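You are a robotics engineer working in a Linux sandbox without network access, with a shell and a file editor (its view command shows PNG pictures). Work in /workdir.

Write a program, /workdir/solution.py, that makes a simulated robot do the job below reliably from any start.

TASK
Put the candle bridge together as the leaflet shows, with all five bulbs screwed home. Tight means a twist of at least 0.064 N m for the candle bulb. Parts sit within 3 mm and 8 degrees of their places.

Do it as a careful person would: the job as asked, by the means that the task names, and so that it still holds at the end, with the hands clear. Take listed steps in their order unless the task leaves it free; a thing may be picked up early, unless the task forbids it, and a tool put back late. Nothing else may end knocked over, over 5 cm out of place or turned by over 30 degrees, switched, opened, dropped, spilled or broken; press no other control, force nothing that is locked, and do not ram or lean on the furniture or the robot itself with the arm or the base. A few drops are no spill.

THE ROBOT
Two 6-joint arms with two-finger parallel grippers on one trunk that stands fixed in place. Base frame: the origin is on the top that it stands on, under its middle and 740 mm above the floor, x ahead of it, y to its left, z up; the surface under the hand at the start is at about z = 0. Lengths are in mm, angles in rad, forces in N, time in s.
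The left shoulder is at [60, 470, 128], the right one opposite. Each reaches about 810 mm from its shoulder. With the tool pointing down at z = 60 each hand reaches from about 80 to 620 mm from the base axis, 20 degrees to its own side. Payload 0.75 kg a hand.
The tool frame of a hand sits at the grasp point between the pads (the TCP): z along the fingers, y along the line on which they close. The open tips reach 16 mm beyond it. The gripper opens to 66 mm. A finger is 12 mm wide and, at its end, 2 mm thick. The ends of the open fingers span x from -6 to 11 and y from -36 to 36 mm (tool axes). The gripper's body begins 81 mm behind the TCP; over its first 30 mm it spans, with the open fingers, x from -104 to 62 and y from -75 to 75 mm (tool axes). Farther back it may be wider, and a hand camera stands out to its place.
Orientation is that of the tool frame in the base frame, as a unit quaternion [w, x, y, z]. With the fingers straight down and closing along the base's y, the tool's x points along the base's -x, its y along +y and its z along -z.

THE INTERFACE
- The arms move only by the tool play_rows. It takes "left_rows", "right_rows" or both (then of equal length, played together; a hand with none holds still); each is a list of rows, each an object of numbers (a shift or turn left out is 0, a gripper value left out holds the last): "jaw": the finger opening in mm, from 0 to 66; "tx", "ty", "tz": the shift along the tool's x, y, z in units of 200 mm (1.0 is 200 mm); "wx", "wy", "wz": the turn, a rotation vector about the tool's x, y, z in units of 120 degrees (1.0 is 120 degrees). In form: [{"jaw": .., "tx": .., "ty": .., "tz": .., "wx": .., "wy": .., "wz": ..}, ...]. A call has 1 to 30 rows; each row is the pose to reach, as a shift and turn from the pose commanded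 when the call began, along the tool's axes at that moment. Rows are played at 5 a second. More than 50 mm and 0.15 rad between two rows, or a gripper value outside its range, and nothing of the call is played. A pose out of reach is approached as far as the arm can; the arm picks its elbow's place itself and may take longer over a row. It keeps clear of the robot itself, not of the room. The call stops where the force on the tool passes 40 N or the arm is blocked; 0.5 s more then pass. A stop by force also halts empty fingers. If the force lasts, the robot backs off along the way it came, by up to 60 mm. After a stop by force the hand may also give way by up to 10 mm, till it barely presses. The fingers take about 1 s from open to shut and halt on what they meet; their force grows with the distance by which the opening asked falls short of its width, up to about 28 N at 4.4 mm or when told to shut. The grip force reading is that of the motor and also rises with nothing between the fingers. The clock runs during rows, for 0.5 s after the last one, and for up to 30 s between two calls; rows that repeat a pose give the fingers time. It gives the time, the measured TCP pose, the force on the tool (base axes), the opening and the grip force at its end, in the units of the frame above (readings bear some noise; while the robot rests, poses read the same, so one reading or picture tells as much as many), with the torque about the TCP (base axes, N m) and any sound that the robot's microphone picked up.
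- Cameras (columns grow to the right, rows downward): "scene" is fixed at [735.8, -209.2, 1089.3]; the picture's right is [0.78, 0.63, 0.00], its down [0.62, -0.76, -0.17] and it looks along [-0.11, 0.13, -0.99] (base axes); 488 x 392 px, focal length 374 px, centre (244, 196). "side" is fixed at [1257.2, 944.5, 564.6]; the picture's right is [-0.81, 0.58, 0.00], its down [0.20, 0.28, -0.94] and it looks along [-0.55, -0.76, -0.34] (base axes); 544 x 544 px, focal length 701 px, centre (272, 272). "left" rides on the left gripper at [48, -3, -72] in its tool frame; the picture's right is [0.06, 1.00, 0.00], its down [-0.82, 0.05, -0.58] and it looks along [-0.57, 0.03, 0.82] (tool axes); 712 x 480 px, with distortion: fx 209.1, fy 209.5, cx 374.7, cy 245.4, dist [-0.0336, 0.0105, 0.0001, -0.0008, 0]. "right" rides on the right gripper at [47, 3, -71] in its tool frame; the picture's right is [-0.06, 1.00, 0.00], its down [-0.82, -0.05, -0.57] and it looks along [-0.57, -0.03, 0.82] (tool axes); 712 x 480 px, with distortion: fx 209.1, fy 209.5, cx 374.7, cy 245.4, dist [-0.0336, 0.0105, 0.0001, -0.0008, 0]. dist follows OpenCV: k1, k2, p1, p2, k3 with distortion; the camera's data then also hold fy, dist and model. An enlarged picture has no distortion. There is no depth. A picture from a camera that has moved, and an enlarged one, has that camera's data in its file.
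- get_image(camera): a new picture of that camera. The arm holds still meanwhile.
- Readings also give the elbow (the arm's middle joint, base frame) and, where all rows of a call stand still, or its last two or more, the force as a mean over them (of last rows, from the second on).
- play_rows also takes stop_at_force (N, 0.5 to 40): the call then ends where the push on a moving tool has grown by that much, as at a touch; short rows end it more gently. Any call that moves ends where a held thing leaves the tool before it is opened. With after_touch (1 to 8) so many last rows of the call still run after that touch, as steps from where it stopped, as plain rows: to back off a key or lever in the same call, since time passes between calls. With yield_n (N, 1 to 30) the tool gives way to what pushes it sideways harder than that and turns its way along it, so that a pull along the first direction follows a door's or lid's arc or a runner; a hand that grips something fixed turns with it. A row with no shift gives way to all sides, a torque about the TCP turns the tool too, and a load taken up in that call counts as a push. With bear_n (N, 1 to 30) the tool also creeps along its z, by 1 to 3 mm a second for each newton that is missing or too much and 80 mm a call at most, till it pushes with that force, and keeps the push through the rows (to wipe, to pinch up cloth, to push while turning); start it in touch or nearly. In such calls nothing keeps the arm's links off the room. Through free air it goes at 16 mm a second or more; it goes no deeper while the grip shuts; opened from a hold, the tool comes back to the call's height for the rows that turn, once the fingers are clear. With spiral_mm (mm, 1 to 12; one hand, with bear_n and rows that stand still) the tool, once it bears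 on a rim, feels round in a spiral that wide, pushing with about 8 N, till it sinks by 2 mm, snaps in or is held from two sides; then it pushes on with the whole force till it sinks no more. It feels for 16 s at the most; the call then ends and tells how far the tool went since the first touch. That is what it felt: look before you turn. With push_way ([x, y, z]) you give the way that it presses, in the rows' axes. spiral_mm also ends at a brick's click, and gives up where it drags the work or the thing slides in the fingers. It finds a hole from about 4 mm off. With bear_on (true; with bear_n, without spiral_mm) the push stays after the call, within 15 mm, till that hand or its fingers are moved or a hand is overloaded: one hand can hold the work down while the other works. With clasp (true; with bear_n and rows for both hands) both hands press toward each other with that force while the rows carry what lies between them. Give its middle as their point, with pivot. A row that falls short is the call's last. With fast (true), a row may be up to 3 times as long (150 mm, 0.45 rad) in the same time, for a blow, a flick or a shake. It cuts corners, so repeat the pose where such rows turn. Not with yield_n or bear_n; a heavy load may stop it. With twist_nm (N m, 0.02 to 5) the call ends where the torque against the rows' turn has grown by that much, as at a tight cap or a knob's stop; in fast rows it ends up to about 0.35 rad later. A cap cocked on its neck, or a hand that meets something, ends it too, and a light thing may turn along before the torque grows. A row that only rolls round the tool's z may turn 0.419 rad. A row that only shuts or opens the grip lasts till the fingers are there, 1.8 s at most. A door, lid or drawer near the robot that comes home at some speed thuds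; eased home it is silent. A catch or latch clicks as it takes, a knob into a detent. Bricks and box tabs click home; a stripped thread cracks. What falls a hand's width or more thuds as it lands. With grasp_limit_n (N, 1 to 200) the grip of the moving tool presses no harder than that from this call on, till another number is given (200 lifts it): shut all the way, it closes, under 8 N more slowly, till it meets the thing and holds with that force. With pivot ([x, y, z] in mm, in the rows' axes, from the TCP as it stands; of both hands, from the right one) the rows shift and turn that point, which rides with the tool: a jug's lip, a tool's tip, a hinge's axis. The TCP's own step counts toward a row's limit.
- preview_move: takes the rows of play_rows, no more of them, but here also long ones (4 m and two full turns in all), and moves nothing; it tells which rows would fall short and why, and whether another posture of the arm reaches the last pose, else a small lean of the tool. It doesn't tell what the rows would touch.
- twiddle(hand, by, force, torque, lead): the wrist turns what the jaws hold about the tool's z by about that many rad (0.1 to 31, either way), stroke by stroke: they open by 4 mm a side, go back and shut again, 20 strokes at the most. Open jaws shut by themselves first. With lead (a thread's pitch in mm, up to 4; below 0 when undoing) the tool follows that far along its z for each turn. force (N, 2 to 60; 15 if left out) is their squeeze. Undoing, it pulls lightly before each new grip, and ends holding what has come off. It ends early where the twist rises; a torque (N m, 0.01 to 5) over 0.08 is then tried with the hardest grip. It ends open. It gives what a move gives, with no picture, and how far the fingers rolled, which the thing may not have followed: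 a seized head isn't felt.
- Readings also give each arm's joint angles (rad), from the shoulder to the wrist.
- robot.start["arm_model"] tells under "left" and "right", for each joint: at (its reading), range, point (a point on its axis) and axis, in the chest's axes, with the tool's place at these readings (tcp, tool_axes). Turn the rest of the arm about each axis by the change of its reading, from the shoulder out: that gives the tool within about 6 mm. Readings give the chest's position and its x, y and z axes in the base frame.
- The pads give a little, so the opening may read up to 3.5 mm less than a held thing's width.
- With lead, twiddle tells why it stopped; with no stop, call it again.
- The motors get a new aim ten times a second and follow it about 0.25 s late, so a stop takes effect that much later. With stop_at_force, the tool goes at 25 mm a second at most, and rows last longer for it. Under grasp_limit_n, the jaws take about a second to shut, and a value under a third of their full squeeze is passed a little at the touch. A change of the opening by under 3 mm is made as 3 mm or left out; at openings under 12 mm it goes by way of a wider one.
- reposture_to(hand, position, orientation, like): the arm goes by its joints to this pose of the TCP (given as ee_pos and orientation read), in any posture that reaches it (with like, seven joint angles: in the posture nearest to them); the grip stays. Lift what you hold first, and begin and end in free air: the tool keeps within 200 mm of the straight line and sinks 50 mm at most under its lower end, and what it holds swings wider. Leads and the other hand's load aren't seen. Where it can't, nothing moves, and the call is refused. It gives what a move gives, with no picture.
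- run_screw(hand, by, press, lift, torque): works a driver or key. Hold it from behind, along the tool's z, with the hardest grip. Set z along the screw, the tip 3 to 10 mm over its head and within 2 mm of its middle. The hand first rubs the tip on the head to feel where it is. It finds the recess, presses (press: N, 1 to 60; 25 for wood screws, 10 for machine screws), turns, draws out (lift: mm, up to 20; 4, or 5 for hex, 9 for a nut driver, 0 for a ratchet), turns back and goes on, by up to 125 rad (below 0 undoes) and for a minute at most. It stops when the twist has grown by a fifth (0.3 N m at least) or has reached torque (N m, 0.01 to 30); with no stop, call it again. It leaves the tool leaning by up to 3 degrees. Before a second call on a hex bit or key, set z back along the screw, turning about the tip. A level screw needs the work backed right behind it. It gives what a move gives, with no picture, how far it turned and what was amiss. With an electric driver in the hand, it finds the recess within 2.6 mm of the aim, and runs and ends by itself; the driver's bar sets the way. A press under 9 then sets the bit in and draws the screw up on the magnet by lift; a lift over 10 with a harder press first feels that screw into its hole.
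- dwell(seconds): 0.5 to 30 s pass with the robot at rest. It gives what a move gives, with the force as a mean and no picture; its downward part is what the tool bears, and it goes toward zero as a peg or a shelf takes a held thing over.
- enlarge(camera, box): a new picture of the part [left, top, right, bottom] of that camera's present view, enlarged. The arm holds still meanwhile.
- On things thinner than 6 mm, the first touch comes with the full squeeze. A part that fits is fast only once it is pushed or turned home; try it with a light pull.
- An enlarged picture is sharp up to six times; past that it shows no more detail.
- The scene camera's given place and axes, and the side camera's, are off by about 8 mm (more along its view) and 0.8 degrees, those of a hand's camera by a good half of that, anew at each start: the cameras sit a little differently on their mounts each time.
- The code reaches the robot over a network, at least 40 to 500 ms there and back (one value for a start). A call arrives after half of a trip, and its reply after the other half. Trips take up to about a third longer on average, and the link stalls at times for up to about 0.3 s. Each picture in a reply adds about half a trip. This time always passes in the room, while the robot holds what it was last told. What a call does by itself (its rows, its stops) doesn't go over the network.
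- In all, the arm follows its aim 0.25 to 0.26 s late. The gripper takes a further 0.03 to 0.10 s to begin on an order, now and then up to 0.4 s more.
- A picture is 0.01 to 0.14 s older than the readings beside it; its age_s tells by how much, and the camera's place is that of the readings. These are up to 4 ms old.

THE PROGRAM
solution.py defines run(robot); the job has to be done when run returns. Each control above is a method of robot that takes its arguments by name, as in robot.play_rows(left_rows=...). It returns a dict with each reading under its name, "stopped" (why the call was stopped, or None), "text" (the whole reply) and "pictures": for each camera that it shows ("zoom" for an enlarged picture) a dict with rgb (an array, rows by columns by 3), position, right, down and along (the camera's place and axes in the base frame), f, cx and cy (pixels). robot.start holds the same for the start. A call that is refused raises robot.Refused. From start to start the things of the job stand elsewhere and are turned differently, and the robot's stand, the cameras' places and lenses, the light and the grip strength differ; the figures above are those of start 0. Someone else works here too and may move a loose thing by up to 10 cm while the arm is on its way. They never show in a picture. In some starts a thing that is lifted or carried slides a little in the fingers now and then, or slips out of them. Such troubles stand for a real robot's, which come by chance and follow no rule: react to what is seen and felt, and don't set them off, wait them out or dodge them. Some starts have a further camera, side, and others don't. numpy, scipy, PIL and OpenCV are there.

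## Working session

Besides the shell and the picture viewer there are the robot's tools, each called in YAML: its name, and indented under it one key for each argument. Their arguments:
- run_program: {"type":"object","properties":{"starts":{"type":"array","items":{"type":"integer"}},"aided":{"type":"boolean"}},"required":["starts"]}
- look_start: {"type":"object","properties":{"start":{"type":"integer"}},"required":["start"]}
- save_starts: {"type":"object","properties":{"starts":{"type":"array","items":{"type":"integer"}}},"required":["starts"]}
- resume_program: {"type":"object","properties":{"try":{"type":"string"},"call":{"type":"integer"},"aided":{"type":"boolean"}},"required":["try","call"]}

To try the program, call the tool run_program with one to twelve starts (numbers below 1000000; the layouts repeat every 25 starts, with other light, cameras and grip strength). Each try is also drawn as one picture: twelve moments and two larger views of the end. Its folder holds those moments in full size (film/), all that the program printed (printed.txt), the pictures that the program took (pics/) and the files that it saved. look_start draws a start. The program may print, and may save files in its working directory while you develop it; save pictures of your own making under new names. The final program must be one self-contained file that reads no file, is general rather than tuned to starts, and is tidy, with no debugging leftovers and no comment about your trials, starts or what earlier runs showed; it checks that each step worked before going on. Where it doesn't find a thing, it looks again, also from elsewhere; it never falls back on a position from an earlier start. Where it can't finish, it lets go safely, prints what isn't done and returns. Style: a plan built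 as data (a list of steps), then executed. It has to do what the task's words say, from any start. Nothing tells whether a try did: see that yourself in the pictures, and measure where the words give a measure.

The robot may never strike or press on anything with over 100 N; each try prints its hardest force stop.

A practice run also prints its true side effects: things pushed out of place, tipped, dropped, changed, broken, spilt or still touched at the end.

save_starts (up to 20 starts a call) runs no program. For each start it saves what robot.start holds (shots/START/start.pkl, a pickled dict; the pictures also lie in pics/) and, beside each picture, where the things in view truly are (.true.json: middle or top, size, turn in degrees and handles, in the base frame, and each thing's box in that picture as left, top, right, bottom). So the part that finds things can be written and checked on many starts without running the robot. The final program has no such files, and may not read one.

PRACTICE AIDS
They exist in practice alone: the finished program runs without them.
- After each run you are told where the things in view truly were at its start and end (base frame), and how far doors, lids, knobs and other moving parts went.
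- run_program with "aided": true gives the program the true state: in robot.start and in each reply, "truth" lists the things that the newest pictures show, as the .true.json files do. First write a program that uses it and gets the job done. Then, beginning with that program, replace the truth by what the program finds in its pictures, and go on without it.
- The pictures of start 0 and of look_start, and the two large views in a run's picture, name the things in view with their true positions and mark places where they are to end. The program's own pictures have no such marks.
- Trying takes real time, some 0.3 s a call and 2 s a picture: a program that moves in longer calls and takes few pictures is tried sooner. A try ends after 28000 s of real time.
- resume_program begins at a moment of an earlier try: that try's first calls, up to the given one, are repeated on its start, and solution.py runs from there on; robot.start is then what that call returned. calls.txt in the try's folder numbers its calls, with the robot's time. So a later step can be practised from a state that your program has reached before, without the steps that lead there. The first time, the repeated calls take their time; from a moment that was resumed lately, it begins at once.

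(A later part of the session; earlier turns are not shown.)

```bash
cd /workdir; ls -la . src dev runs; cat src/a_geom.py
```

```text
.:
total 3172
drwxr-xr-x  8 agent agent    4096 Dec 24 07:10 .
drwxr-xr-x 22 root  root     4096 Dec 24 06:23 ..
drwxr-xr-x  2 agent agent    4096 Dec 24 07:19 dev
-rw-r--r--  1 agent agent     483 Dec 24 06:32 lay.py
-rw-r--r--  1 agent agent   35062 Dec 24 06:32 layouts.txt
-rw-r--r--  1 agent agent  232970 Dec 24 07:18 m.png
-rw-r--r--  1 agent agent 2925828 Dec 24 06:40 m2.png
-rw-r--r--  1 agent agent     695 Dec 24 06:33 mont.py
drwxr-xr-x  2 agent agent    4096 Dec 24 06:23 pics
drwxr-xr-x 11 agent agent    4096 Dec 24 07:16 runs
drwxr-xr-x 32 agent agent    4096 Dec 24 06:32 shots
-rw-r--r--  1 agent agent    4836 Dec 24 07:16 solution.py
drwxr-xr-x  2 agent agent    4096 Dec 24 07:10 src
drwxr-xr-x  3 agent agent    4096 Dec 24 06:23 start0

dev:
total 412
drwxr-xr-x 2 agent agent   4096 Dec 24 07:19 .
drwxr-xr-x 8 agent agent   4096 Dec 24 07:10 ..
-rw-r--r-- 1 agent agent    636 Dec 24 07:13 a1.py
-rw-r--r-- 1 agent agent    634 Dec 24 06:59 a2.py
-rw-r--r-- 1 agent agent   1121 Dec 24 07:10 a3.py
-rw-r--r-- 1 agent agent   1371 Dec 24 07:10 a4.py
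-rw-r--r-- 1 agent agent   2115 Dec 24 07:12 a5.py
-rw-r--r-- 1 agent agent    762 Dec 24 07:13 a6.py
-rw-r--r-- 1 agent agent   1145 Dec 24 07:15 a7.py
-rw-r--r-- 1 agent agent   1815 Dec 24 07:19 a8.py
-rw-r--r-- 1 agent agent  22938 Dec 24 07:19 all_src.py
-rw-r--r-- 1 agent agent   3625 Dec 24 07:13 base0.py
-rw-r--r-- 1 agent agent 109242 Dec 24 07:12 br0.pkl
-rw-r--r-- 1 agent agent 109201 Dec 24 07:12 br6.pkl
-rw-r--r-- 1 agent agent 109189 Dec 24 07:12 br8.pkl
-rw-r--r-- 1 agent agent   2227 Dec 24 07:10 dimfit.py
-rw-r--r-- 1 agent agent   1753 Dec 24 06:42 fit0.py
-rw-r--r-- 1 agent agent   1436 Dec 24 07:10 lib.py
-rw-r--r-- 1 agent agent   1095 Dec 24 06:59 plot.py
-rw-r--r-- 1 agent agent    176 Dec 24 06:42 side0.npy

runs:
total 44
drwxr-xr-x 11 agent agent 4096 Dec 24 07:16 .
drwxr-xr-x  8 agent agent 4096 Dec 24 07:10 ..
drwxr-xr-x  4 agent agent 4096 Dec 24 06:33 003_start4
drwxr-xr-x  4 agent agent 4096 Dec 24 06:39 004_start0
drwxr-xr-x  4 agent agent 4096 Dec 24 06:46 005_start0
drwxr-xr-x  4 agent agent 4096 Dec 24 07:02 006_start0
drwxr-xr-x  4 agent agent 4096 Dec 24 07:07 007_start0
drwxr-xr-x  4 agent agent 4096 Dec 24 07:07 007_start6
drwxr-xr-x  4 agent agent 4096 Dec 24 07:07 007_start8
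drwxr-xr-x  4 agent agent 4096 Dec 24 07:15 008_start0
drwxr-xr-x  4 agent agent 4096 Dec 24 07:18 009_start0

src:
total 36
drwxr-xr-x 2 agent agent  4096 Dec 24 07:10 .
drwxr-xr-x 8 agent agent  4096 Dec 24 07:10 ..
-rw-r--r-- 1 agent agent 10439 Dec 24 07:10 a_geom.py
-rw-r--r-- 1 agent agent   882 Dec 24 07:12 b_models.py
-rw-r--r-- 1 agent agent 11617 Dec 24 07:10 c_vision.py
import itertools

import cv2
import numpy as np
from scipy.spatial import ConvexHull
from scipy.spatial.transform import Rotation

cv2.setNumThreads(1)

# Lengths are in mm and angles in rad; a pose is a 4 x 4 matrix.
UP = np.array([0.0, 0.0, 1.0])
DEG = np.pi / 180


# ---------------------------------------------------------------- geometry

def unit(v):
    v = np.asarray(v, float)
    return v / (np.linalg.norm(v, axis=-1, keepdims=True) + 1e-12)


def dist(a, b=0.0):
    return float(np.linalg.norm(np.subtract(a, b)))


def angle_between(a, b):
    return float(np.arccos(np.clip(unit(a) @ unit(b), -1, 1)))


def turn(vector):
    return cv2.Rodrigues(np.asarray(vector, float).reshape(3, 1))[0]


def turn_vector(R):
    return Rotation.from_matrix(R).as_rotvec()


def rot_y(a):
    c, s = np.cos(a), np.sin(a)
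    return np.array([[c, 0, s], [0, 1, 0], [-s, 0, c]])


def rot_z(a):
    c, s = np.cos(a), np.sin(a)
    return np.array([[c, -s, 0], [s, c, 0], [0, 0, 1]])


def pose(R=None, p=(0, 0, 0)):
    T = np.eye(4)
    if R is not None:
        T[:3, :3] = R
    T[:3, 3] = p
    return T


def inverse(T):
    return pose(T[:3, :3].T, -T[:3, :3].T @ T[:3, 3])


def apply(T, X):
    return np.asarray(X, float) @ T[:3, :3].T + T[:3, 3]


def shifted(T, by):
    return pose(T[:3, :3], T[:3, 3] + by)


def nudged(T, twist, about=None):
    """T shifted by twist[:3] and turned by twist[3:] about a point (its own origin if none)."""
    about = T[:3, 3] if about is None else about
    R = turn(twist[3:])
    return pose(R @ T[:3, :3], about + R @ (T[:3, 3] - about) + twist[:3])


def twist_between(A, B):
    return np.r_[B[:3, 3] - A[:3, 3], turn_vector(B[:3, :3] @ A[:3, :3].T)]


def axis_pose(p, axis):
    """A pose at p whose z is the axis and whose x is level."""
    z = unit(axis)
    x = unit(np.cross(UP, z)) if abs(z[2]) < 0.9999 else unit(np.cross([0, 1, 0], z))
    return pose(np.c_[x, np.cross(z, x), z], p)


def turn_onto(a, b):
    """The least rotation vector that takes direction a to direction b."""
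    return unit(np.cross(a, b)) * angle_between(a, b)


# ---------------------------------------------------------------- shapes

RED, BRASS, GREEN, WHITE, GLASS, WOOD, DARK, PLAIN = range(8)


class Block:
    """A box between two corners."""

    def __init__(self, low, high, paint, foot_edges=True):
        self.low, self.high = np.array(low, float), np.array(high, float)
        self.paint, self.foot_edges = paint, foot_edges
        self.centre, self.half = (self.low + self.high) / 2, (self.high - self.low) / 2
        self.radius = dist(self.half)
        self.corners = self.centre + self.half * np.array(list(itertools.product((-1, 1), repeat=3)))

    def clearance(self, X):
        d = np.abs(X - self.centre) - self.half
        return np.linalg.norm(np.maximum(d, 0), axis=-1) + np.minimum(d.max(-1), 0)

    def hides(self, eye, X):
        ray = X - eye
        ray = np.where(np.abs(ray) < 1e-9, 1e-9, ray)
        a, b = (self.low + 0.3 - eye) / ray, (self.high - 0.3 - eye) / ray
        enter, leave = np.minimum(a, b).max(1), np.maximum(a, b).min(1)
        return (enter < leave) & (enter < 1) & (leave > 0)

    def outline(self, eye, step):
        """Points on the edges that face the eye: place, tangent, a direction off the body, paint."""
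        out = []
        for k in range(3):
            i, j = (k + 1) % 3, (k + 2) % 3
            n = max(2, int(2 * self.half[k] / step))
            along = ((np.arange(n) + 0.5) / n * 2 - 1) * (self.half[k] - 1)
            for si, sj in itertools.product((-1, 1), repeat=2):
                off = np.zeros(3)
                off[i], off[j] = si, sj
                middle = self.centre + off * self.half
                if (off * (eye - middle)).max() <= 0 or (off[2] < 0 and not self.foot_edges):
                    continue
                row = np.zeros((n, 10))
                row[:, :3], row[:, 3 + k], row[:, 6:9], row[:, 9] = middle, 1, off, self.paint
                row[:, k] += along
                out.append(row)
        return np.vstack(out)


class Lathe:
    """A turned body; the profile runs anticlockwise in (radius, height): (r, h, paint to the next, crease)."""

    CELL = 0.25
    RIM = 30.0

    def __init__(self, profile):
        self.profile = np.array(profile, float)
        rh = self.profile[:, :2]
        self.run = np.roll(rh, -1, 0) - rh
        self.normal = unit(np.c_[self.run[:, 1], -self.run[:, 0]])
        self.r, self.bottom, self.top = rh[:, 0].max(), rh[:, 1].min(), rh[:, 1].max()
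        self.centre = np.array([0, 0, (self.bottom + self.top) / 2])
        self.radius = float(np.hypot(self.r, (self.top - self.bottom) / 2))
        ring = np.exp(1j * np.arange(12) * np.pi / 6)
        self.corners = np.array([(r * z.real, r * z.imag, h) for r, h in rh for z in ring])
        grid = np.stack(np.meshgrid(np.arange(0, self.r + self.RIM, self.CELL),
                                    np.arange(self.bottom - self.RIM, self.top + self.RIM, self.CELL),
                                    indexing='ij'), -1)
        gap, inside = np.full(grid.shape[:2], np.inf), np.zeros(grid.shape[:2], bool)
        for a, run in zip(rh, self.run):
            if a[0] == 0 and run[0] == 0:
                continue
            d = grid - a
            t = np.clip(d @ run / (run @ run), 0, 1)
            gap = np.minimum(gap, np.linalg.norm(d - t[..., None] * run, axis=-1))
            if run[1]:
                spans = (d[..., 1] >= 0) != (d[..., 1] >= run[1])
                inside ^= spans & (d[..., 0] < d[..., 1] * run[0] / run[1])
        self.field = np.where(inside, -gap, gap).astype(np.float32)

    def clearance(self, X):
        i = np.hypot(X[..., 0], X[..., 1]) / self.CELL + 0.5
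        j = (X[..., 2] - self.bottom + self.RIM) / self.CELL + 0.5
        rows, cols = self.field.shape
        return self.field[np.minimum(i, rows - 1).astype(int), np.clip(j, 0, cols - 1).astype(int)]

    def hides(self, eye, X):
        length = np.linalg.norm(X - eye, axis=1)
        ray = (X - eye) / length[:, None]
        nearest = ray @ (self.centre - eye)
        chord = self.radius ** 2 - dist(self.centre, eye) ** 2 + nearest ** 2
        hidden = np.zeros(len(X), bool)
        k = np.nonzero(chord > 0)[0]
        if len(k):
            half = np.sqrt(chord[k])
            start, end = nearest[k] - half, np.minimum(nearest[k] + half, length[k] - 0.5)
            t = start[:, None] + (end - start)[:, None] * np.linspace(0, 1, 40)
            depth = self.clearance(eye + ray[k, None] * t[..., None]).min(1)
            hidden[k] = (depth < -0.3) & (end > start) & (end > 0)
        return hidden

    def outline(self, eye, step):
        """Points on the silhouette and the creases: place, tangent, a direction off the body, paint."""
        reach, bearing = np.hypot(eye[0], eye[1]) + 1e-9, np.arctan2(eye[1], eye[0])
        out = []
        for k, (r, h, paint, crease) in enumerate(self.profile):
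            (dr, dh), (nr, nh) = self.run[k], self.normal[k]
            grazing = (nr * r - nh * (eye[2] - h)) / (nr * reach) if nr > 0.05 else 2
            if abs(grazing) < 1:
                n = max(1, int(np.hypot(dr, dh) / step))
                t = (np.arange(n) + 0.5) / n
                for a in bearing + np.arccos(grazing) * np.array([-1, 1]):
                    c, s = np.cos(a), np.sin(a)
                    rest = np.tile([dr * c, dr * s, dh, nr * c, nr * s, nh, paint], (n, 1))
                    out.append(np.c_[(r + dr * t) * c, (r + dr * t) * s, h + dh * t, rest])
            if crease:
                n = max(12, int(2 * np.pi * r / step))
                a = bearing + (np.arange(n) + 0.5) * 2 * np.pi / n
                c, s, one = np.cos(a), np.sin(a), np.ones(n)
                before, after = (m[0] * (reach * np.cos(a - bearing) - r) + m[1] * (eye[2] - h) > 0
                                 for m in (self.normal[k - 1], self.normal[k]))
                mr, mh = self.normal[k - 1] + self.normal[k]
                paints = np.where(after, paint, self.profile[k - 1, 2])
                ring = np.c_[r * c, r * s, h * one, -s, c, 0 * one, mr * c, mr * s, mh * one, paints]
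                out.append(ring[before | after])
        out = np.vstack(out)
        return out[~self.hides(eye, out[:, :3])]


class Bore:
    """The mouth of a hole in a level face."""

    def __init__(self, r):
        self.r = self.radius = r
        self.centre = np.zeros(3)

    def clearance(self, X):
        return np.full(X.shape[:-1], np.inf)

    def hides(self, eye, X):
        return np.zeros(len(X), bool)

    def outline(self, eye, step):
        n = max(14, int(2 * np.pi * self.r / step))
        a = np.arange(n) * 2 * np.pi / n
        c, s, zero = np.cos(a), np.sin(a), np.zeros(n)
        return np.c_[self.r * c, self.r * s, zero, -s, c, zero, c, s, zero, zero + DARK]


class Hull:
    """The convex hull of some points."""

    def __init__(self, points):
        self.corners = np.array(points, float)
        self.planes = np.unique(ConvexHull(self.corners).equations.round(4), axis=0)
        self.centre = (self.corners.min(0) + self.corners.max(0)) / 2
        self.radius = np.linalg.norm(self.corners - self.centre, axis=1).max()

    def clearance(self, X):
        return (X @ self.planes[:, :3].T + self.planes[:, 3]).max(-1)

    def hides(self, eye, X):
        start, rate = self.planes[:, :3] @ eye + self.planes[:, 3], (X - eye) @ self.planes[:, :3].T
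        t = -start / np.where(np.abs(rate) < 1e-9, 1e-9, rate)
        enter, leave = np.where(rate < 0, t, 0).max(1), np.where(rate >= 0, t, 1).min(1)
        return np.maximum(enter, 0) < np.minimum(leave, 1)


def placed(solids, T):
    """Solids are (shape, pose) pairs."""
    return [(shape, T @ own) for shape, own in solids]


def clearance(solids, X):
    gap = np.full(X.shape[:-1], np.inf)
    for shape, T in solids:
        gap = np.minimum(gap, shape.clearance(apply(inverse(T), X)))
    return gap


def hidden(solids, eye, X):
    out = np.zeros(len(X), bool)
    if not len(X):
        return out
    rays = unit(X - eye)
    for shape, T in solids:
        centre = apply(T, shape.centre) - eye
        k = np.nonzero(~out & (centre @ centre - (rays @ centre) ** 2 < shape.radius ** 2))[0]
        if len(k):
            back = inverse(T)
            out[k] = shape.hides(apply(back, eye), apply(back, X[k]))
    return out
```

```bash
cd /workdir; cat src/b_models.py src/c_vision.py
```

```text
# ---------------------------------------------------------------- the things of the job

BASE_TOP = 20.7
STEP_TOPS = (44.5, 68.5, 92.5, 68.5, 44.5)
POST_HEIGHT = 64.3
POST_FEET = [np.array([-20.2, 82.5 * (k - 2), z]) for k, z in enumerate(STEP_TOPS)]
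TREE_HOLES = [np.array([30.9, y, BASE_TOP]) for y in (-125.0, -41.8, 41.8, 125.0)]

POST = Lathe([(0, 0, BRASS, 0), (7.3, 0, BRASS, 1), (7.3, 62.3, BRASS, 0), (5.6, POST_HEIGHT, BRASS, 0),
              (5.1, POST_HEIGHT, DARK, 1), (4.5, 55, DARK, 0), (0, 55, DARK, 0)])
BRIDGE = ([(Block((-50, -220, 6.4), (50, 220, BASE_TOP), RED), pose())]
          + [(Block((-43.7, -half, low), (3.4, half, top), RED), pose())
             for half, low, top in ((199.6, BASE_TOP, 44.1), (117.1, 44.1, 68.1), (34.6, 68.1, 92.1))]
          + [(POST, pose(p=p)) for p in POST_FEET]
          + [(Bore(3.9), pose(p=p)) for p in TREE_HOLES])


# ---------------------------------------------------------------- pictures and edge fitting

def ramp(x, low, high):
    return np.clip((x - low) / (high - low), 0, 1)


def paint_likeness(rgb):
    """For white-balanced colours: how well each one suits each paint, from 0 to 1."""
    r, g, b = (rgb[..., k] + 6 for k in range(3))
    light, warm, yellow = (r + g + b) / 3, g / r, b / g
    red = ramp(warm, 0.72, 0.45) * ramp(yellow, 0.55, 0.8)
    return np.stack([
        red,
        ramp(b / r, 0.62, 0.4) * ramp(yellow, 0.9, 0.65) * ramp(warm, 0.25, 0.4),
        ramp(g / np.maximum(r, b), 1.1, 1.35),
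        ramp(b / r, 0.65, 0.8) * ramp(warm, 1.25, 1.1) * ramp(light, 40, 80),
        ramp(yellow, 0.92, 0.78) * ramp(warm, 0.6, 0.72) * ramp(light, 40, 70),
        ramp(b / r, 0.9, 0.78) * ramp(warm, 0.45, 0.55),
        ramp(light, 70, 35),
        np.full(r.shape, 0.7, np.float32)], -1)


class View:
    """A picture without distortion, with the pose of its camera (x right, y down, z along)."""

    def __init__(self, picture, T=None, balance=(1, 1, 1)):
        self.rgb = picture['rgb'].astype(np.float32) * np.float32(balance)
        self.height, self.width = self.rgb.shape[:2]
        self.f, self.middle = picture['f'], np.array([picture['cx'], picture['cy']]) - 0.5
        self.T = camera_pose(picture) if T is None else T
        self.blurs, self.maps = {}, {}

    @property
    def eye(self):
        return self.T[:3, 3]

    def project(self, X):
        local = apply(inverse(self.T), X)
        return local[..., :2] / np.maximum(local[..., 2:], 1e-3) * self.f + self.middle

    def rays(self, uv):
        xy = (np.asarray(uv, float) - self.middle) / self.f
        return np.concatenate([xy, np.ones(xy.shape[:-1] + (1,))], -1) @ self.T[:3, :3].T

    def on_level(self, uv, z):
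        rays = self.rays(uv)
        return self.eye + rays * ((z - self.eye[2]) / rays[..., 2:])

    def contains(self, uv, margin=3):
        return (uv >= margin).all(-1) & (uv[..., 0] < self.width - margin) & (uv[..., 1] < self.height - margin)

    def slopes(self, X):
        """How the picture of each point moves as the point does: N x 2 x 3."""
        local = apply(inverse(self.T), X)
        J = np.zeros((len(X), 2, 3))
        J[:, 0, 0] = J[:, 1, 1] = 1
        J[:, :, 2] = -local[:, :2] / local[:, 2:]
        return J * (self.f / local[:, 2])[:, None, None] @ self.T[:3, :3].T

    def blurred(self, sigma):
        if sigma not in self.blurs:
            self.blurs[sigma] = cv2.GaussianBlur(self.rgb, (0, 0), sigma)
        return self.blurs[sigma]

    def edge_maps(self, shrink):
        """Edge strength in eight directions, and paint likeness, on a picture shrunk by a whole number."""
        if shrink not in self.maps:
            h, w = self.height // shrink, self.width // shrink
            small = cv2.resize(self.rgb[:h * shrink, :w * shrink], (w, h), interpolation=cv2.INTER_AREA)
            small = cv2.GaussianBlur(small, (0, 0), 0.6)
            tone = np.sqrt(small + 8)
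            gx, gy = (cv2.Sobel(tone, -1, *d, scale=1 / 8) for d in ((1, 0), (0, 1)))
            xx, xy, yy = (gx * gx).sum(-1), (gx * gy).sum(-1), (gy * gy).sum(-1)
            total = xx + yy + 1e-6
            strength = np.sqrt(total) / (np.sqrt(total) + 0.25 + cv2.blur(np.sqrt(total), (7, 7)))
            edges = np.empty((8, h, w), np.float32)
            for k in range(8):
                c, s = np.cos(k * np.pi / 8), np.sin(k * np.pi / 8)
                share = (c * c * xx + 2 * c * s * xy + s * s * yy) / total
                edges[k] = strength * share ** 4
            self.maps[shrink] = edges, paint_likeness(small)
        return self.maps[shrink]


def camera_pose(picture):
    u, _, vt = np.linalg.svd(np.c_[picture['right'], picture['down'], picture['along']])
    return pose(u @ vt, picture['position'])


class Outline:
    """The edges of some solids that a view shows, as points with normals in the picture."""

    def __init__(self, view, solids, screens=(), spacing=6.0):
        rows, owners = [np.zeros((0, 10))], [np.zeros(0, int)]
        for k, (shape, T) in enumerate(solids):
            eye = apply(inverse(T), view.eye)
            distance = max(dist(eye, shape.centre) - shape.radius / 2, 60)
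            uv = view.project(apply(T, shape.centre))
            if distance > 2 * shape.radius and not view.contains(uv, -3 * view.f * shape.radius / distance):
                continue
            edge = shape.outline(eye, spacing * distance / view.f)
            edge[:, :3] = apply(T, edge[:, :3])
            edge[:, 3:6], edge[:, 6:9] = edge[:, 3:6] @ T[:3, :3].T, edge[:, 6:9] @ T[:3, :3].T
            edge = edge[view.contains(view.project(edge[:, :3]), 5)]
            others = [s for j, s in enumerate(solids) if j != k]
            edge = edge[~hidden(others + list(screens), view.eye, edge[:, :3])]
            rows.append(edge)
            owners.append(np.full(len(edge), k))
        rows = np.vstack(rows)
        self.view, self.X, self.paint, self.owner = view, rows[:, :3], rows[:, 9].astype(int), np.concatenate(owners)
        self.uv, self.slopes = view.project(self.X), view.slopes(self.X)
        along = unit(np.einsum('nij,nj->ni', self.slopes, rows[:, 3:6]))
        normal = np.c_[-along[:, 1], along[:, 0]]
        outward = np.einsum('ni,nij,nj->n', normal, self.slopes, rows[:, 6:9])
        self.normal = normal * np.where(outward < 0, -1, 1)[:, None]

    def motion(self, about):
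        """How each point moves in the picture with a twist of the solids about a point: N x 2 x 6."""
        return np.concatenate([self.slopes, np.cross((self.X - about)[:, None], self.slopes)], 2)

    def scores(self, shifts, shrink):
        """How well the outline lies on edges, for each of some guesses (guesses x N x 2 shifts in pixels)."""
        edges, paints = self.view.edge_maps(shrink)
        h, w = edges.shape[1:]
        uv = (self.uv + shifts + 0.5) / shrink
        bins = np.round(np.arctan2(self.normal[:, 1], self.normal[:, 0]) * 8 / np.pi).astype(int) % 8
        inner = uv - 1.5 * self.normal
        u, v = np.clip(uv[..., 0], 0, w - 1).astype(int), np.clip(uv[..., 1], 0, h - 1).astype(int)
        iu, iv = np.clip(inner[..., 0], 0, w - 1).astype(int), np.clip(inner[..., 1], 0, h - 1).astype(int)
        return (edges[bins, v, u] * (0.25 + 0.75 * paints[iv, iu, self.paint])).mean(-1)

    def edges_near(self, reach, blur):
        """Edge candidates along each normal: their offsets in pixels and their worth (0 where there is none)."""
        side = int(np.ceil(2 * blur))
        steps = np.arange(-reach - side, reach + side + 1, dtype=np.float32)
        along = np.c_[-self.normal[:, 1], self.normal[:, 0]]
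        strip = 0
        for slide in (-1.5, 0, 1.5):
            at = (self.uv + slide * along)[:, None] + steps[:, None] * self.normal[:, None]
            strip = strip + cv2.remap(self.view.blurred(blur), at.astype(np.float32), None, cv2.INTER_LINEAR,
                                      borderMode=cv2.BORDER_REPLICATE) / 3
        n = 2 * reach + 1
        slope = np.linalg.norm(strip[:, 2:] - strip[:, :-2], axis=-1) / 2
        before, here, after = (slope[:, side - 1 + k:side - 1 + k + n] for k in (-1, 0, 1))
        offsets = steps[side:side + n] + np.clip((after - before) / (2 * (2 * here - before - after) + 1e-6), -0.5, 0.5)
        inner, outer = strip[:, :n], strip[:, 2 * side:]
        contrast = np.linalg.norm(np.sqrt(inner + 8) - np.sqrt(outer + 8), axis=-1)
        likeness = paint_likeness(inner)[np.arange(len(strip)), :, self.paint]
        worth = contrast ** 2 / (contrast ** 2 + 0.6) * (0.25 + 0.75 * likeness)
        worth *= np.sqrt(here / (here.max(1, keepdims=True) + 1e-6))
        return offsets, worth * ((here >= before) & (here > after))


class Fit:
    """A twist (about a point) that lays solids onto their edges, with its covariance and the share of edges found."""

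    def __init__(self, twist, about, cov, found, count, information=None):
        self.twist, self.about, self.cov, self.found, self.count = twist, about, cov, found, count
        self.information = information

    def moved(self, T):
        return nudged(T, self.twist, self.about)


def spread_of(shift, angle):
    """Twist directions scaled by their uncertainty, as columns; each argument is one number or three."""
    scale = np.r_[np.broadcast_to(shift, 3), np.broadcast_to(angle, 3)]
    return np.diag(scale)[:, scale > 0]


def search_edges(outline, about, spread, finest=1):
    """The best twist within the spread, by a coarse-to-fine random search; also its score."""
    rng = np.random.default_rng(0)
    motion = outline.motion(about) @ spread
    n = spread.shape[1]
    flat = motion.reshape(-1, n)
    sizes, axes = np.linalg.eigh(flat.T @ flat / len(motion))
    sizes = np.sqrt(np.maximum(sizes, 1e-9))
    motion = (motion @ axes).astype(np.float32)
    size = np.sqrt(np.prod(np.ptp(outline.uv, axis=0) + 1))
    shrink = int(np.clip(min(sizes.max() / 2, size / 14), finest, 8))
    guesses = rng.normal(size=(900, n)) * np.minimum(1, sizes / shrink) * 1.2
    guesses[0] = 0
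    while True:
        for scatter in (1.0, 0.5):
            score = outline.scores(np.einsum('nik,gk->gni', motion, guesses.astype(np.float32)), shrink)
            order = np.argsort(-score * np.exp(-0.012 * (guesses ** 2).sum(1)))[:24]
            best, guesses = guesses[order], np.repeat(guesses[order], 12, 0)
            guesses += rng.normal(size=guesses.shape) * np.minimum(0.6, scatter * shrink / sizes)
            guesses[::12] = best
        if shrink <= finest:
            return spread @ axes @ best[0], float(score[order[0]])
        shrink = max(finest, shrink // 2)


def fit_edges(views, solids, about, spread, screens=(), search=True, spacing=7.0, blur=1.0, coarse=2):
    """Fit solids, as one rigid body, to one or more views; spread holds the uncertain twists as columns."""
    twist, n = np.zeros(6), spread.shape[1]
    nothing = Fit(twist, about, spread @ spread.T, 0.0, 0, np.zeros((6, 6)))
    if search:
        outline = Outline(views[0], solids, screens, spacing * 1.4)
        if len(outline.X) < 8:
            return nothing
        twist, _ = search_edges(outline, about, spread, coarse)
    z = np.linalg.lstsq(spread, twist, rcond=None)[0]
    for reach, widths in ((7, (3.0, 2.0, 1.5)), (4, (1.4, 1.0, 0.8, 0.8))):
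        moved = [(shape, nudged(T, spread @ z, about)) for shape, T in solids]
        outlines = [o for o in (Outline(v, moved, screens, spacing) for v in views) if len(o.X)]
        if sum(len(o.X) for o in outlines) < 8:
            return nothing
        centre = about + (spread @ z)[:3]
        full = np.vstack([np.einsum('ni,nik->nk', o.normal, o.motion(centre)) for o in outlines])
        offsets, worth = (np.vstack(part) for part in zip(*(o.edges_near(reach, blur) for o in outlines)))
        J, step = full @ spread, np.zeros(n)
        for width in np.array(widths) * max(1.0, blur):
            share = worth * np.exp(-0.5 * ((offsets - (J @ step)[:, None]) / width) ** 2)
            total = share.sum(1)
            aim = (share * offsets).sum(1) / (total + 1e-9)
            weight = total / (total + 0.12) / width ** 2
            step = np.linalg.solve(J.T @ (J * weight[:, None]) + np.eye(n), J.T @ (weight * aim) - z)
        z = z + step
    information = full.T @ (full * weight[:, None])
    cov = spread @ np.linalg.inv(spread.T @ information @ spread + np.eye(n)) @ spread.T
    return Fit(spread @ z, about, cov, float((total / (total + 0.12)).mean()), len(total), information)
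```

```bash
cd /workdir; cat dev/lib.py dev/base0.py; cat dev/a8.py
```

```text
import glob,os,pickle,json,sys,time
os.environ['OPENBLAS_NUM_THREADS']='1'
exec(compile(''.join(open(f).read() for f in sorted(glob.glob('/workdir/src/*.py'))),'/workdir/dev/all_src.py','exec'))
open('/workdir/dev/all_src.py','w').write(''.join(open(f).read() for f in sorted(glob.glob('/workdir/src/*.py'))))
np.set_printoptions(precision=2,suppress=True,linewidth=170)
from PIL import Image
def loadpic(f):
    j=json.load(open(f[:-4]+'.json'));j['rgb']=np.array(Image.open(f).convert('RGB'));return j
def draw(view,groups,scale=1,screens=(),text='',spacing=5):
    im=cv2.resize(np.clip(view.rgb,0,255).astype(np.uint8),None,fx=scale,fy=scale,interpolation=cv2.INTER_CUBIC if scale>=1 else cv2.INTER_AREA)
    for solids,col in groups:
        o=Outline(view,solids,screens,spacing/scale)
        for u in o.uv: cv2.circle(im,tuple(np.round(((u+.5)*scale-.5)*16).astype(int)),14,col,-1,cv2.LINE_AA,4)
    cv2.putText(im,text,(4,14),0,.5,(0,0,0),3);cv2.putText(im,text,(4,14),0,.5,(0,255,255),1)
    return im
def sheet(ims,cols,out='/workdir/m.png'):
    H=max(i.shape[0] for i in ims);W=max(i.shape[1] for i in ims);m=np.zeros((H*((len(ims)+cols-1)//cols),W*cols,3),np.uint8)
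    for k,i in enumerate(ims): m[k//cols*H:k//cols*H+i.shape[0],k%cols*W:k%cols*W+i.shape[1]]=i
    Image.fromarray(m).save(out)
def readpose(r,h):
    q=r[h+'_orientation'];return pose(Rotation.from_quat([q[1],q[2],q[3],q[0]]).as_matrix(),r[h+'_ee_pos'])
import numpy as np, pickle, time
from scipy.spatial.transform import Rotation as Rot
np.set_printoptions(precision=2,suppress=True,linewidth=160)
def T_of(R,p):
    T=np.eye(4);T[:3,:3]=R;T[:3,3]=p;return T
def pose(r,h):
    q=r[h+'_orientation'];return T_of(Rot.from_quat([q[1],q[2],q[3],q[0]]).as_matrix(),r[h+'_ee_pos'])
def tool(p,az=0,tilt=0,roll=0):
    R0=np.diag([-1.,1,-1])
    R=Rot.from_euler('z',az,degrees=True).as_matrix()@Rot.from_euler('y',-tilt,degrees=True).as_matrix()@R0@Rot.from_euler('z',roll,degrees=True).as_matrix()
    return T_of(R,p)
def row(A,B,jaw=None):
    D=np.linalg.inv(A)@B;w=Rot.from_matrix(D[:3,:3]).as_rotvec()/np.radians(120);t=D[:3,3]/200
    d=dict(tx=t[0],ty=t[1],tz=t[2],wx=w[0],wy=w[1],wz=w[2]);d={k:float(v) for k,v in d.items()}
    if jaw is not None:d['jaw']=float(jaw)
    return d
def err(A,B):
    return np.r_[B[:3,3]-A[:3,3],np.degrees(Rot.from_matrix(B[:3,:3]@A[:3,:3].T).as_rotvec())]
LOG=[]
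class Bot:
    def __init__(s,robot):
        s.r=robot;s.last=robot.start;s.cmd={h:pose(robot.start,h) for h in('left','right')}
    def move(s,h,B,jaw=None,step=30,hold=0,**kw):
        A=s.cmd[h];w=Rot.from_matrix(A[:3,:3].T@B[:3,:3]).as_rotvec()
        n=int(max(1,np.ceil(np.linalg.norm(B[:3,3]-A[:3,3])/step),np.ceil(np.linalg.norm(w)/.12)))
        P=[T_of(A[:3,:3]@Rot.from_rotvec(w*k/n).as_matrix(),A[:3,3]+(B[:3,3]-A[:3,3])*k/n) for k in range(1,n+1)]+[B]*hold
        for i in range(0,len(P),30):
            c=P[i:i+30]
            s.last=s.r.play_rows(**{h+'_rows':[row(s.cmd[h],X,jaw) for X in c]},**kw);s.cmd[h]=c[-1]
            if s.last['stopped']: print('STOP',s.last['stopped'])
        return s.last
    def pic(s,cam,box=None,tag=''):
        r=s.r.get_image(camera=cam) if box is None else s.r.enlarge(camera=cam,box=box)
        p=r['pictures'][cam if box is None else 'zoom']
        LOG.append(dict(cam=cam,box=box,tag=tag,pic=p,read={k:v for k,v in s.last.items() if k not in('pictures','arm_model')},cmd={h:v.copy() for h,v in s.cmd.items()},rkeys=list(r.keys())))
        return p
def save(): pickle.dump(LOG,open('log.pkl','wb'))
UP,OFF,FORE,HAND=305.85,0.19596,300.0,199.7
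SH={'right':np.array([59.8,-470,128.]),'left':np.array([59.8,470,128.])}
SG={'right':np.array([1,1,1,1,1,1.]),'left':np.array([-1,1,1,-1,1,-1.])}
def rz(a):c,s=np.cos(a),np.sin(a);return np.array([[c,-s,0],[s,c,0],[0,0,1]])
def ry(a):c,s=np.cos(a),np.sin(a);return np.array([[c,0,s],[0,1,0],[-s,0,c]])
def fk(h,q):
    A=rz(q[0]);e=SH[h]+A@ry(q[1]+OFF)@[0,0,UP];F=A@ry(q[1]+q[2]);w=e+F@[0,0,FORE]
    R=F@rz(q[3])@ry(q[4])@rz(q[5]);return T_of(R,w+R[:,2]*HAND)
def ik(h,T):
    w=T[:3,3]-T[:3,2]*HAND-SH[h];q0=np.arctan2(w[1],w[0]);d=np.linalg.norm(w)
    bend=np.arccos((d*d-UP*UP-FORE*FORE)/(2*UP*FORE));up=np.arctan2(np.hypot(w[0],w[1]),w[2])-np.arctan2(FORE*np.sin(bend),UP+FORE*np.cos(bend))
    q1=up-OFF;q2=bend+OFF;M=(rz(q0)@ry(q1+q2)).T@T[:3,:3]
    return np.array([q0,q1,q2,np.arctan2(M[1,2],M[0,2]),np.arccos(M[2,2]),np.arctan2(M[2,1],-M[2,0])])
def joints(r,h): return np.array(r[h+'_joint angles'])[[0,1,3,4,5,6]]*SG[h]
def jmove(b,h,T,jaw=None,hold=0):
    q0=ik(h,b.cmd[h]);q1=ik(h,T);n=int(np.ceil(max(np.abs(q1-q0).max()/.08,np.linalg.norm(T[:3,3]-b.cmd[h][:3,3])/25,1)))
    P=[fk(h,q0+(q1-q0)*k/n) for k in range(1,n+1)]+[T]*hold
    for i in range(0,len(P),30):
        c=P[i:i+30];b.last=b.r.play_rows(**{h+'_rows':[row(b.cmd[h],X,jaw) for X in c]});b.cmd[h]=c[-1]
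        if b.last['stopped']: print('STOP',b.last['stopped'])
def radial(h,p,tilt=0,roll=0,daz=0):
    return tool(p,np.degrees(np.arctan2(p[1]-SH[h][1],p[0]-SH[h][0]))+daz,tilt,roll)
from lib import *
import base0 as b0
def cam(h,q,mount,x):
    q=q+x[:6]*.025;A=rot_z(q[0]);S=b0.SH[h]+x[12:15]*3;L=np.array([b0.UP,300,199.7])+x[15:18]*1.5
    e=S+A@rot_y(q[1]+b0.OFF)@[0,0,L[0]];F=A@rot_y(q[1]+q[2]);w=e+F@[0,0,L[1]];R=F@rot_z(q[3])@rot_y(q[4])@rot_z(q[5])
    T=pose(R,w+R[:,2]*L[2])@nudged(mount,np.r_[x[6:9]*3,x[9:12]*.006])
    return nudged(T,np.r_[0,0,0,x[18:20]*.005,0],b0.SH[h])
for st in (6,0,8):
  O=pickle.load(open(f'br{st}.pkl','rb'))
  for h in('right','left'):
    E=[o for o in O if o['h']==h];Ms=[inverse(readpose(o['read'],h))@o['T0'] for o in E]
    mount=pose(Rotation.from_matrix([m[:3,:3] for m in Ms]).mean().as_matrix(),np.mean([m[:3,3] for m in Ms],0))
    qs=[b0.ik(h,o['T0']@inverse(mount)) for o in E];W=np.array([np.linalg.inv(o['cov']*2+np.diag([.2]*3+[.0007]*3)**2) for o in E])
    for nm,use in (('base',range(15)),('+len',range(18)),('+tilt',[*range(15),18,19]),('all',range(20))):
        use=list(use);x=np.zeros(20)
        for it in range(3):
            T=[cam(h,q,mount,x) for q in qs];y=np.array([twist_between(t,o['T']) for t,o in zip(T,E)])
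            A=np.array([np.array([twist_between(t,cam(h,q,mount,x+.01*np.eye(20)[k]))/.01 for k in use]).T for t,q in zip(T,qs)]);y=y+A@x[use]
            H=np.einsum('nik,nij,njl->nkl',A,W,A);g=np.einsum('nik,nij,nj->nk',A,W,y);I=np.eye(len(use));x[use]=np.linalg.solve(H.sum(0)+I,g.sum(0))
        r=np.array([y[k]-A[k]@np.linalg.solve(H.sum(0)-H[k]+I,g.sum(0)-g[k]) for k in range(len(y))])
        rp=np.array([a[:3]+np.cross(a[3:],o['T'][:3,2]*100+o['T'][:3,1]*-20) for a,o in zip(r,E)])
        print(st,h[0],nm.ljust(5),'loo tcp',np.sqrt((rp**2).mean(0)),np.sqrt((r**2).mean(0))[3:]*57,(x[:6]*25).round(0),(x[6:9]*3).round(1),(x[12:15]*3).round(1),(x[15:18]*1.5).round(1),(x[18:]*5).round(1))
print(mount)
```

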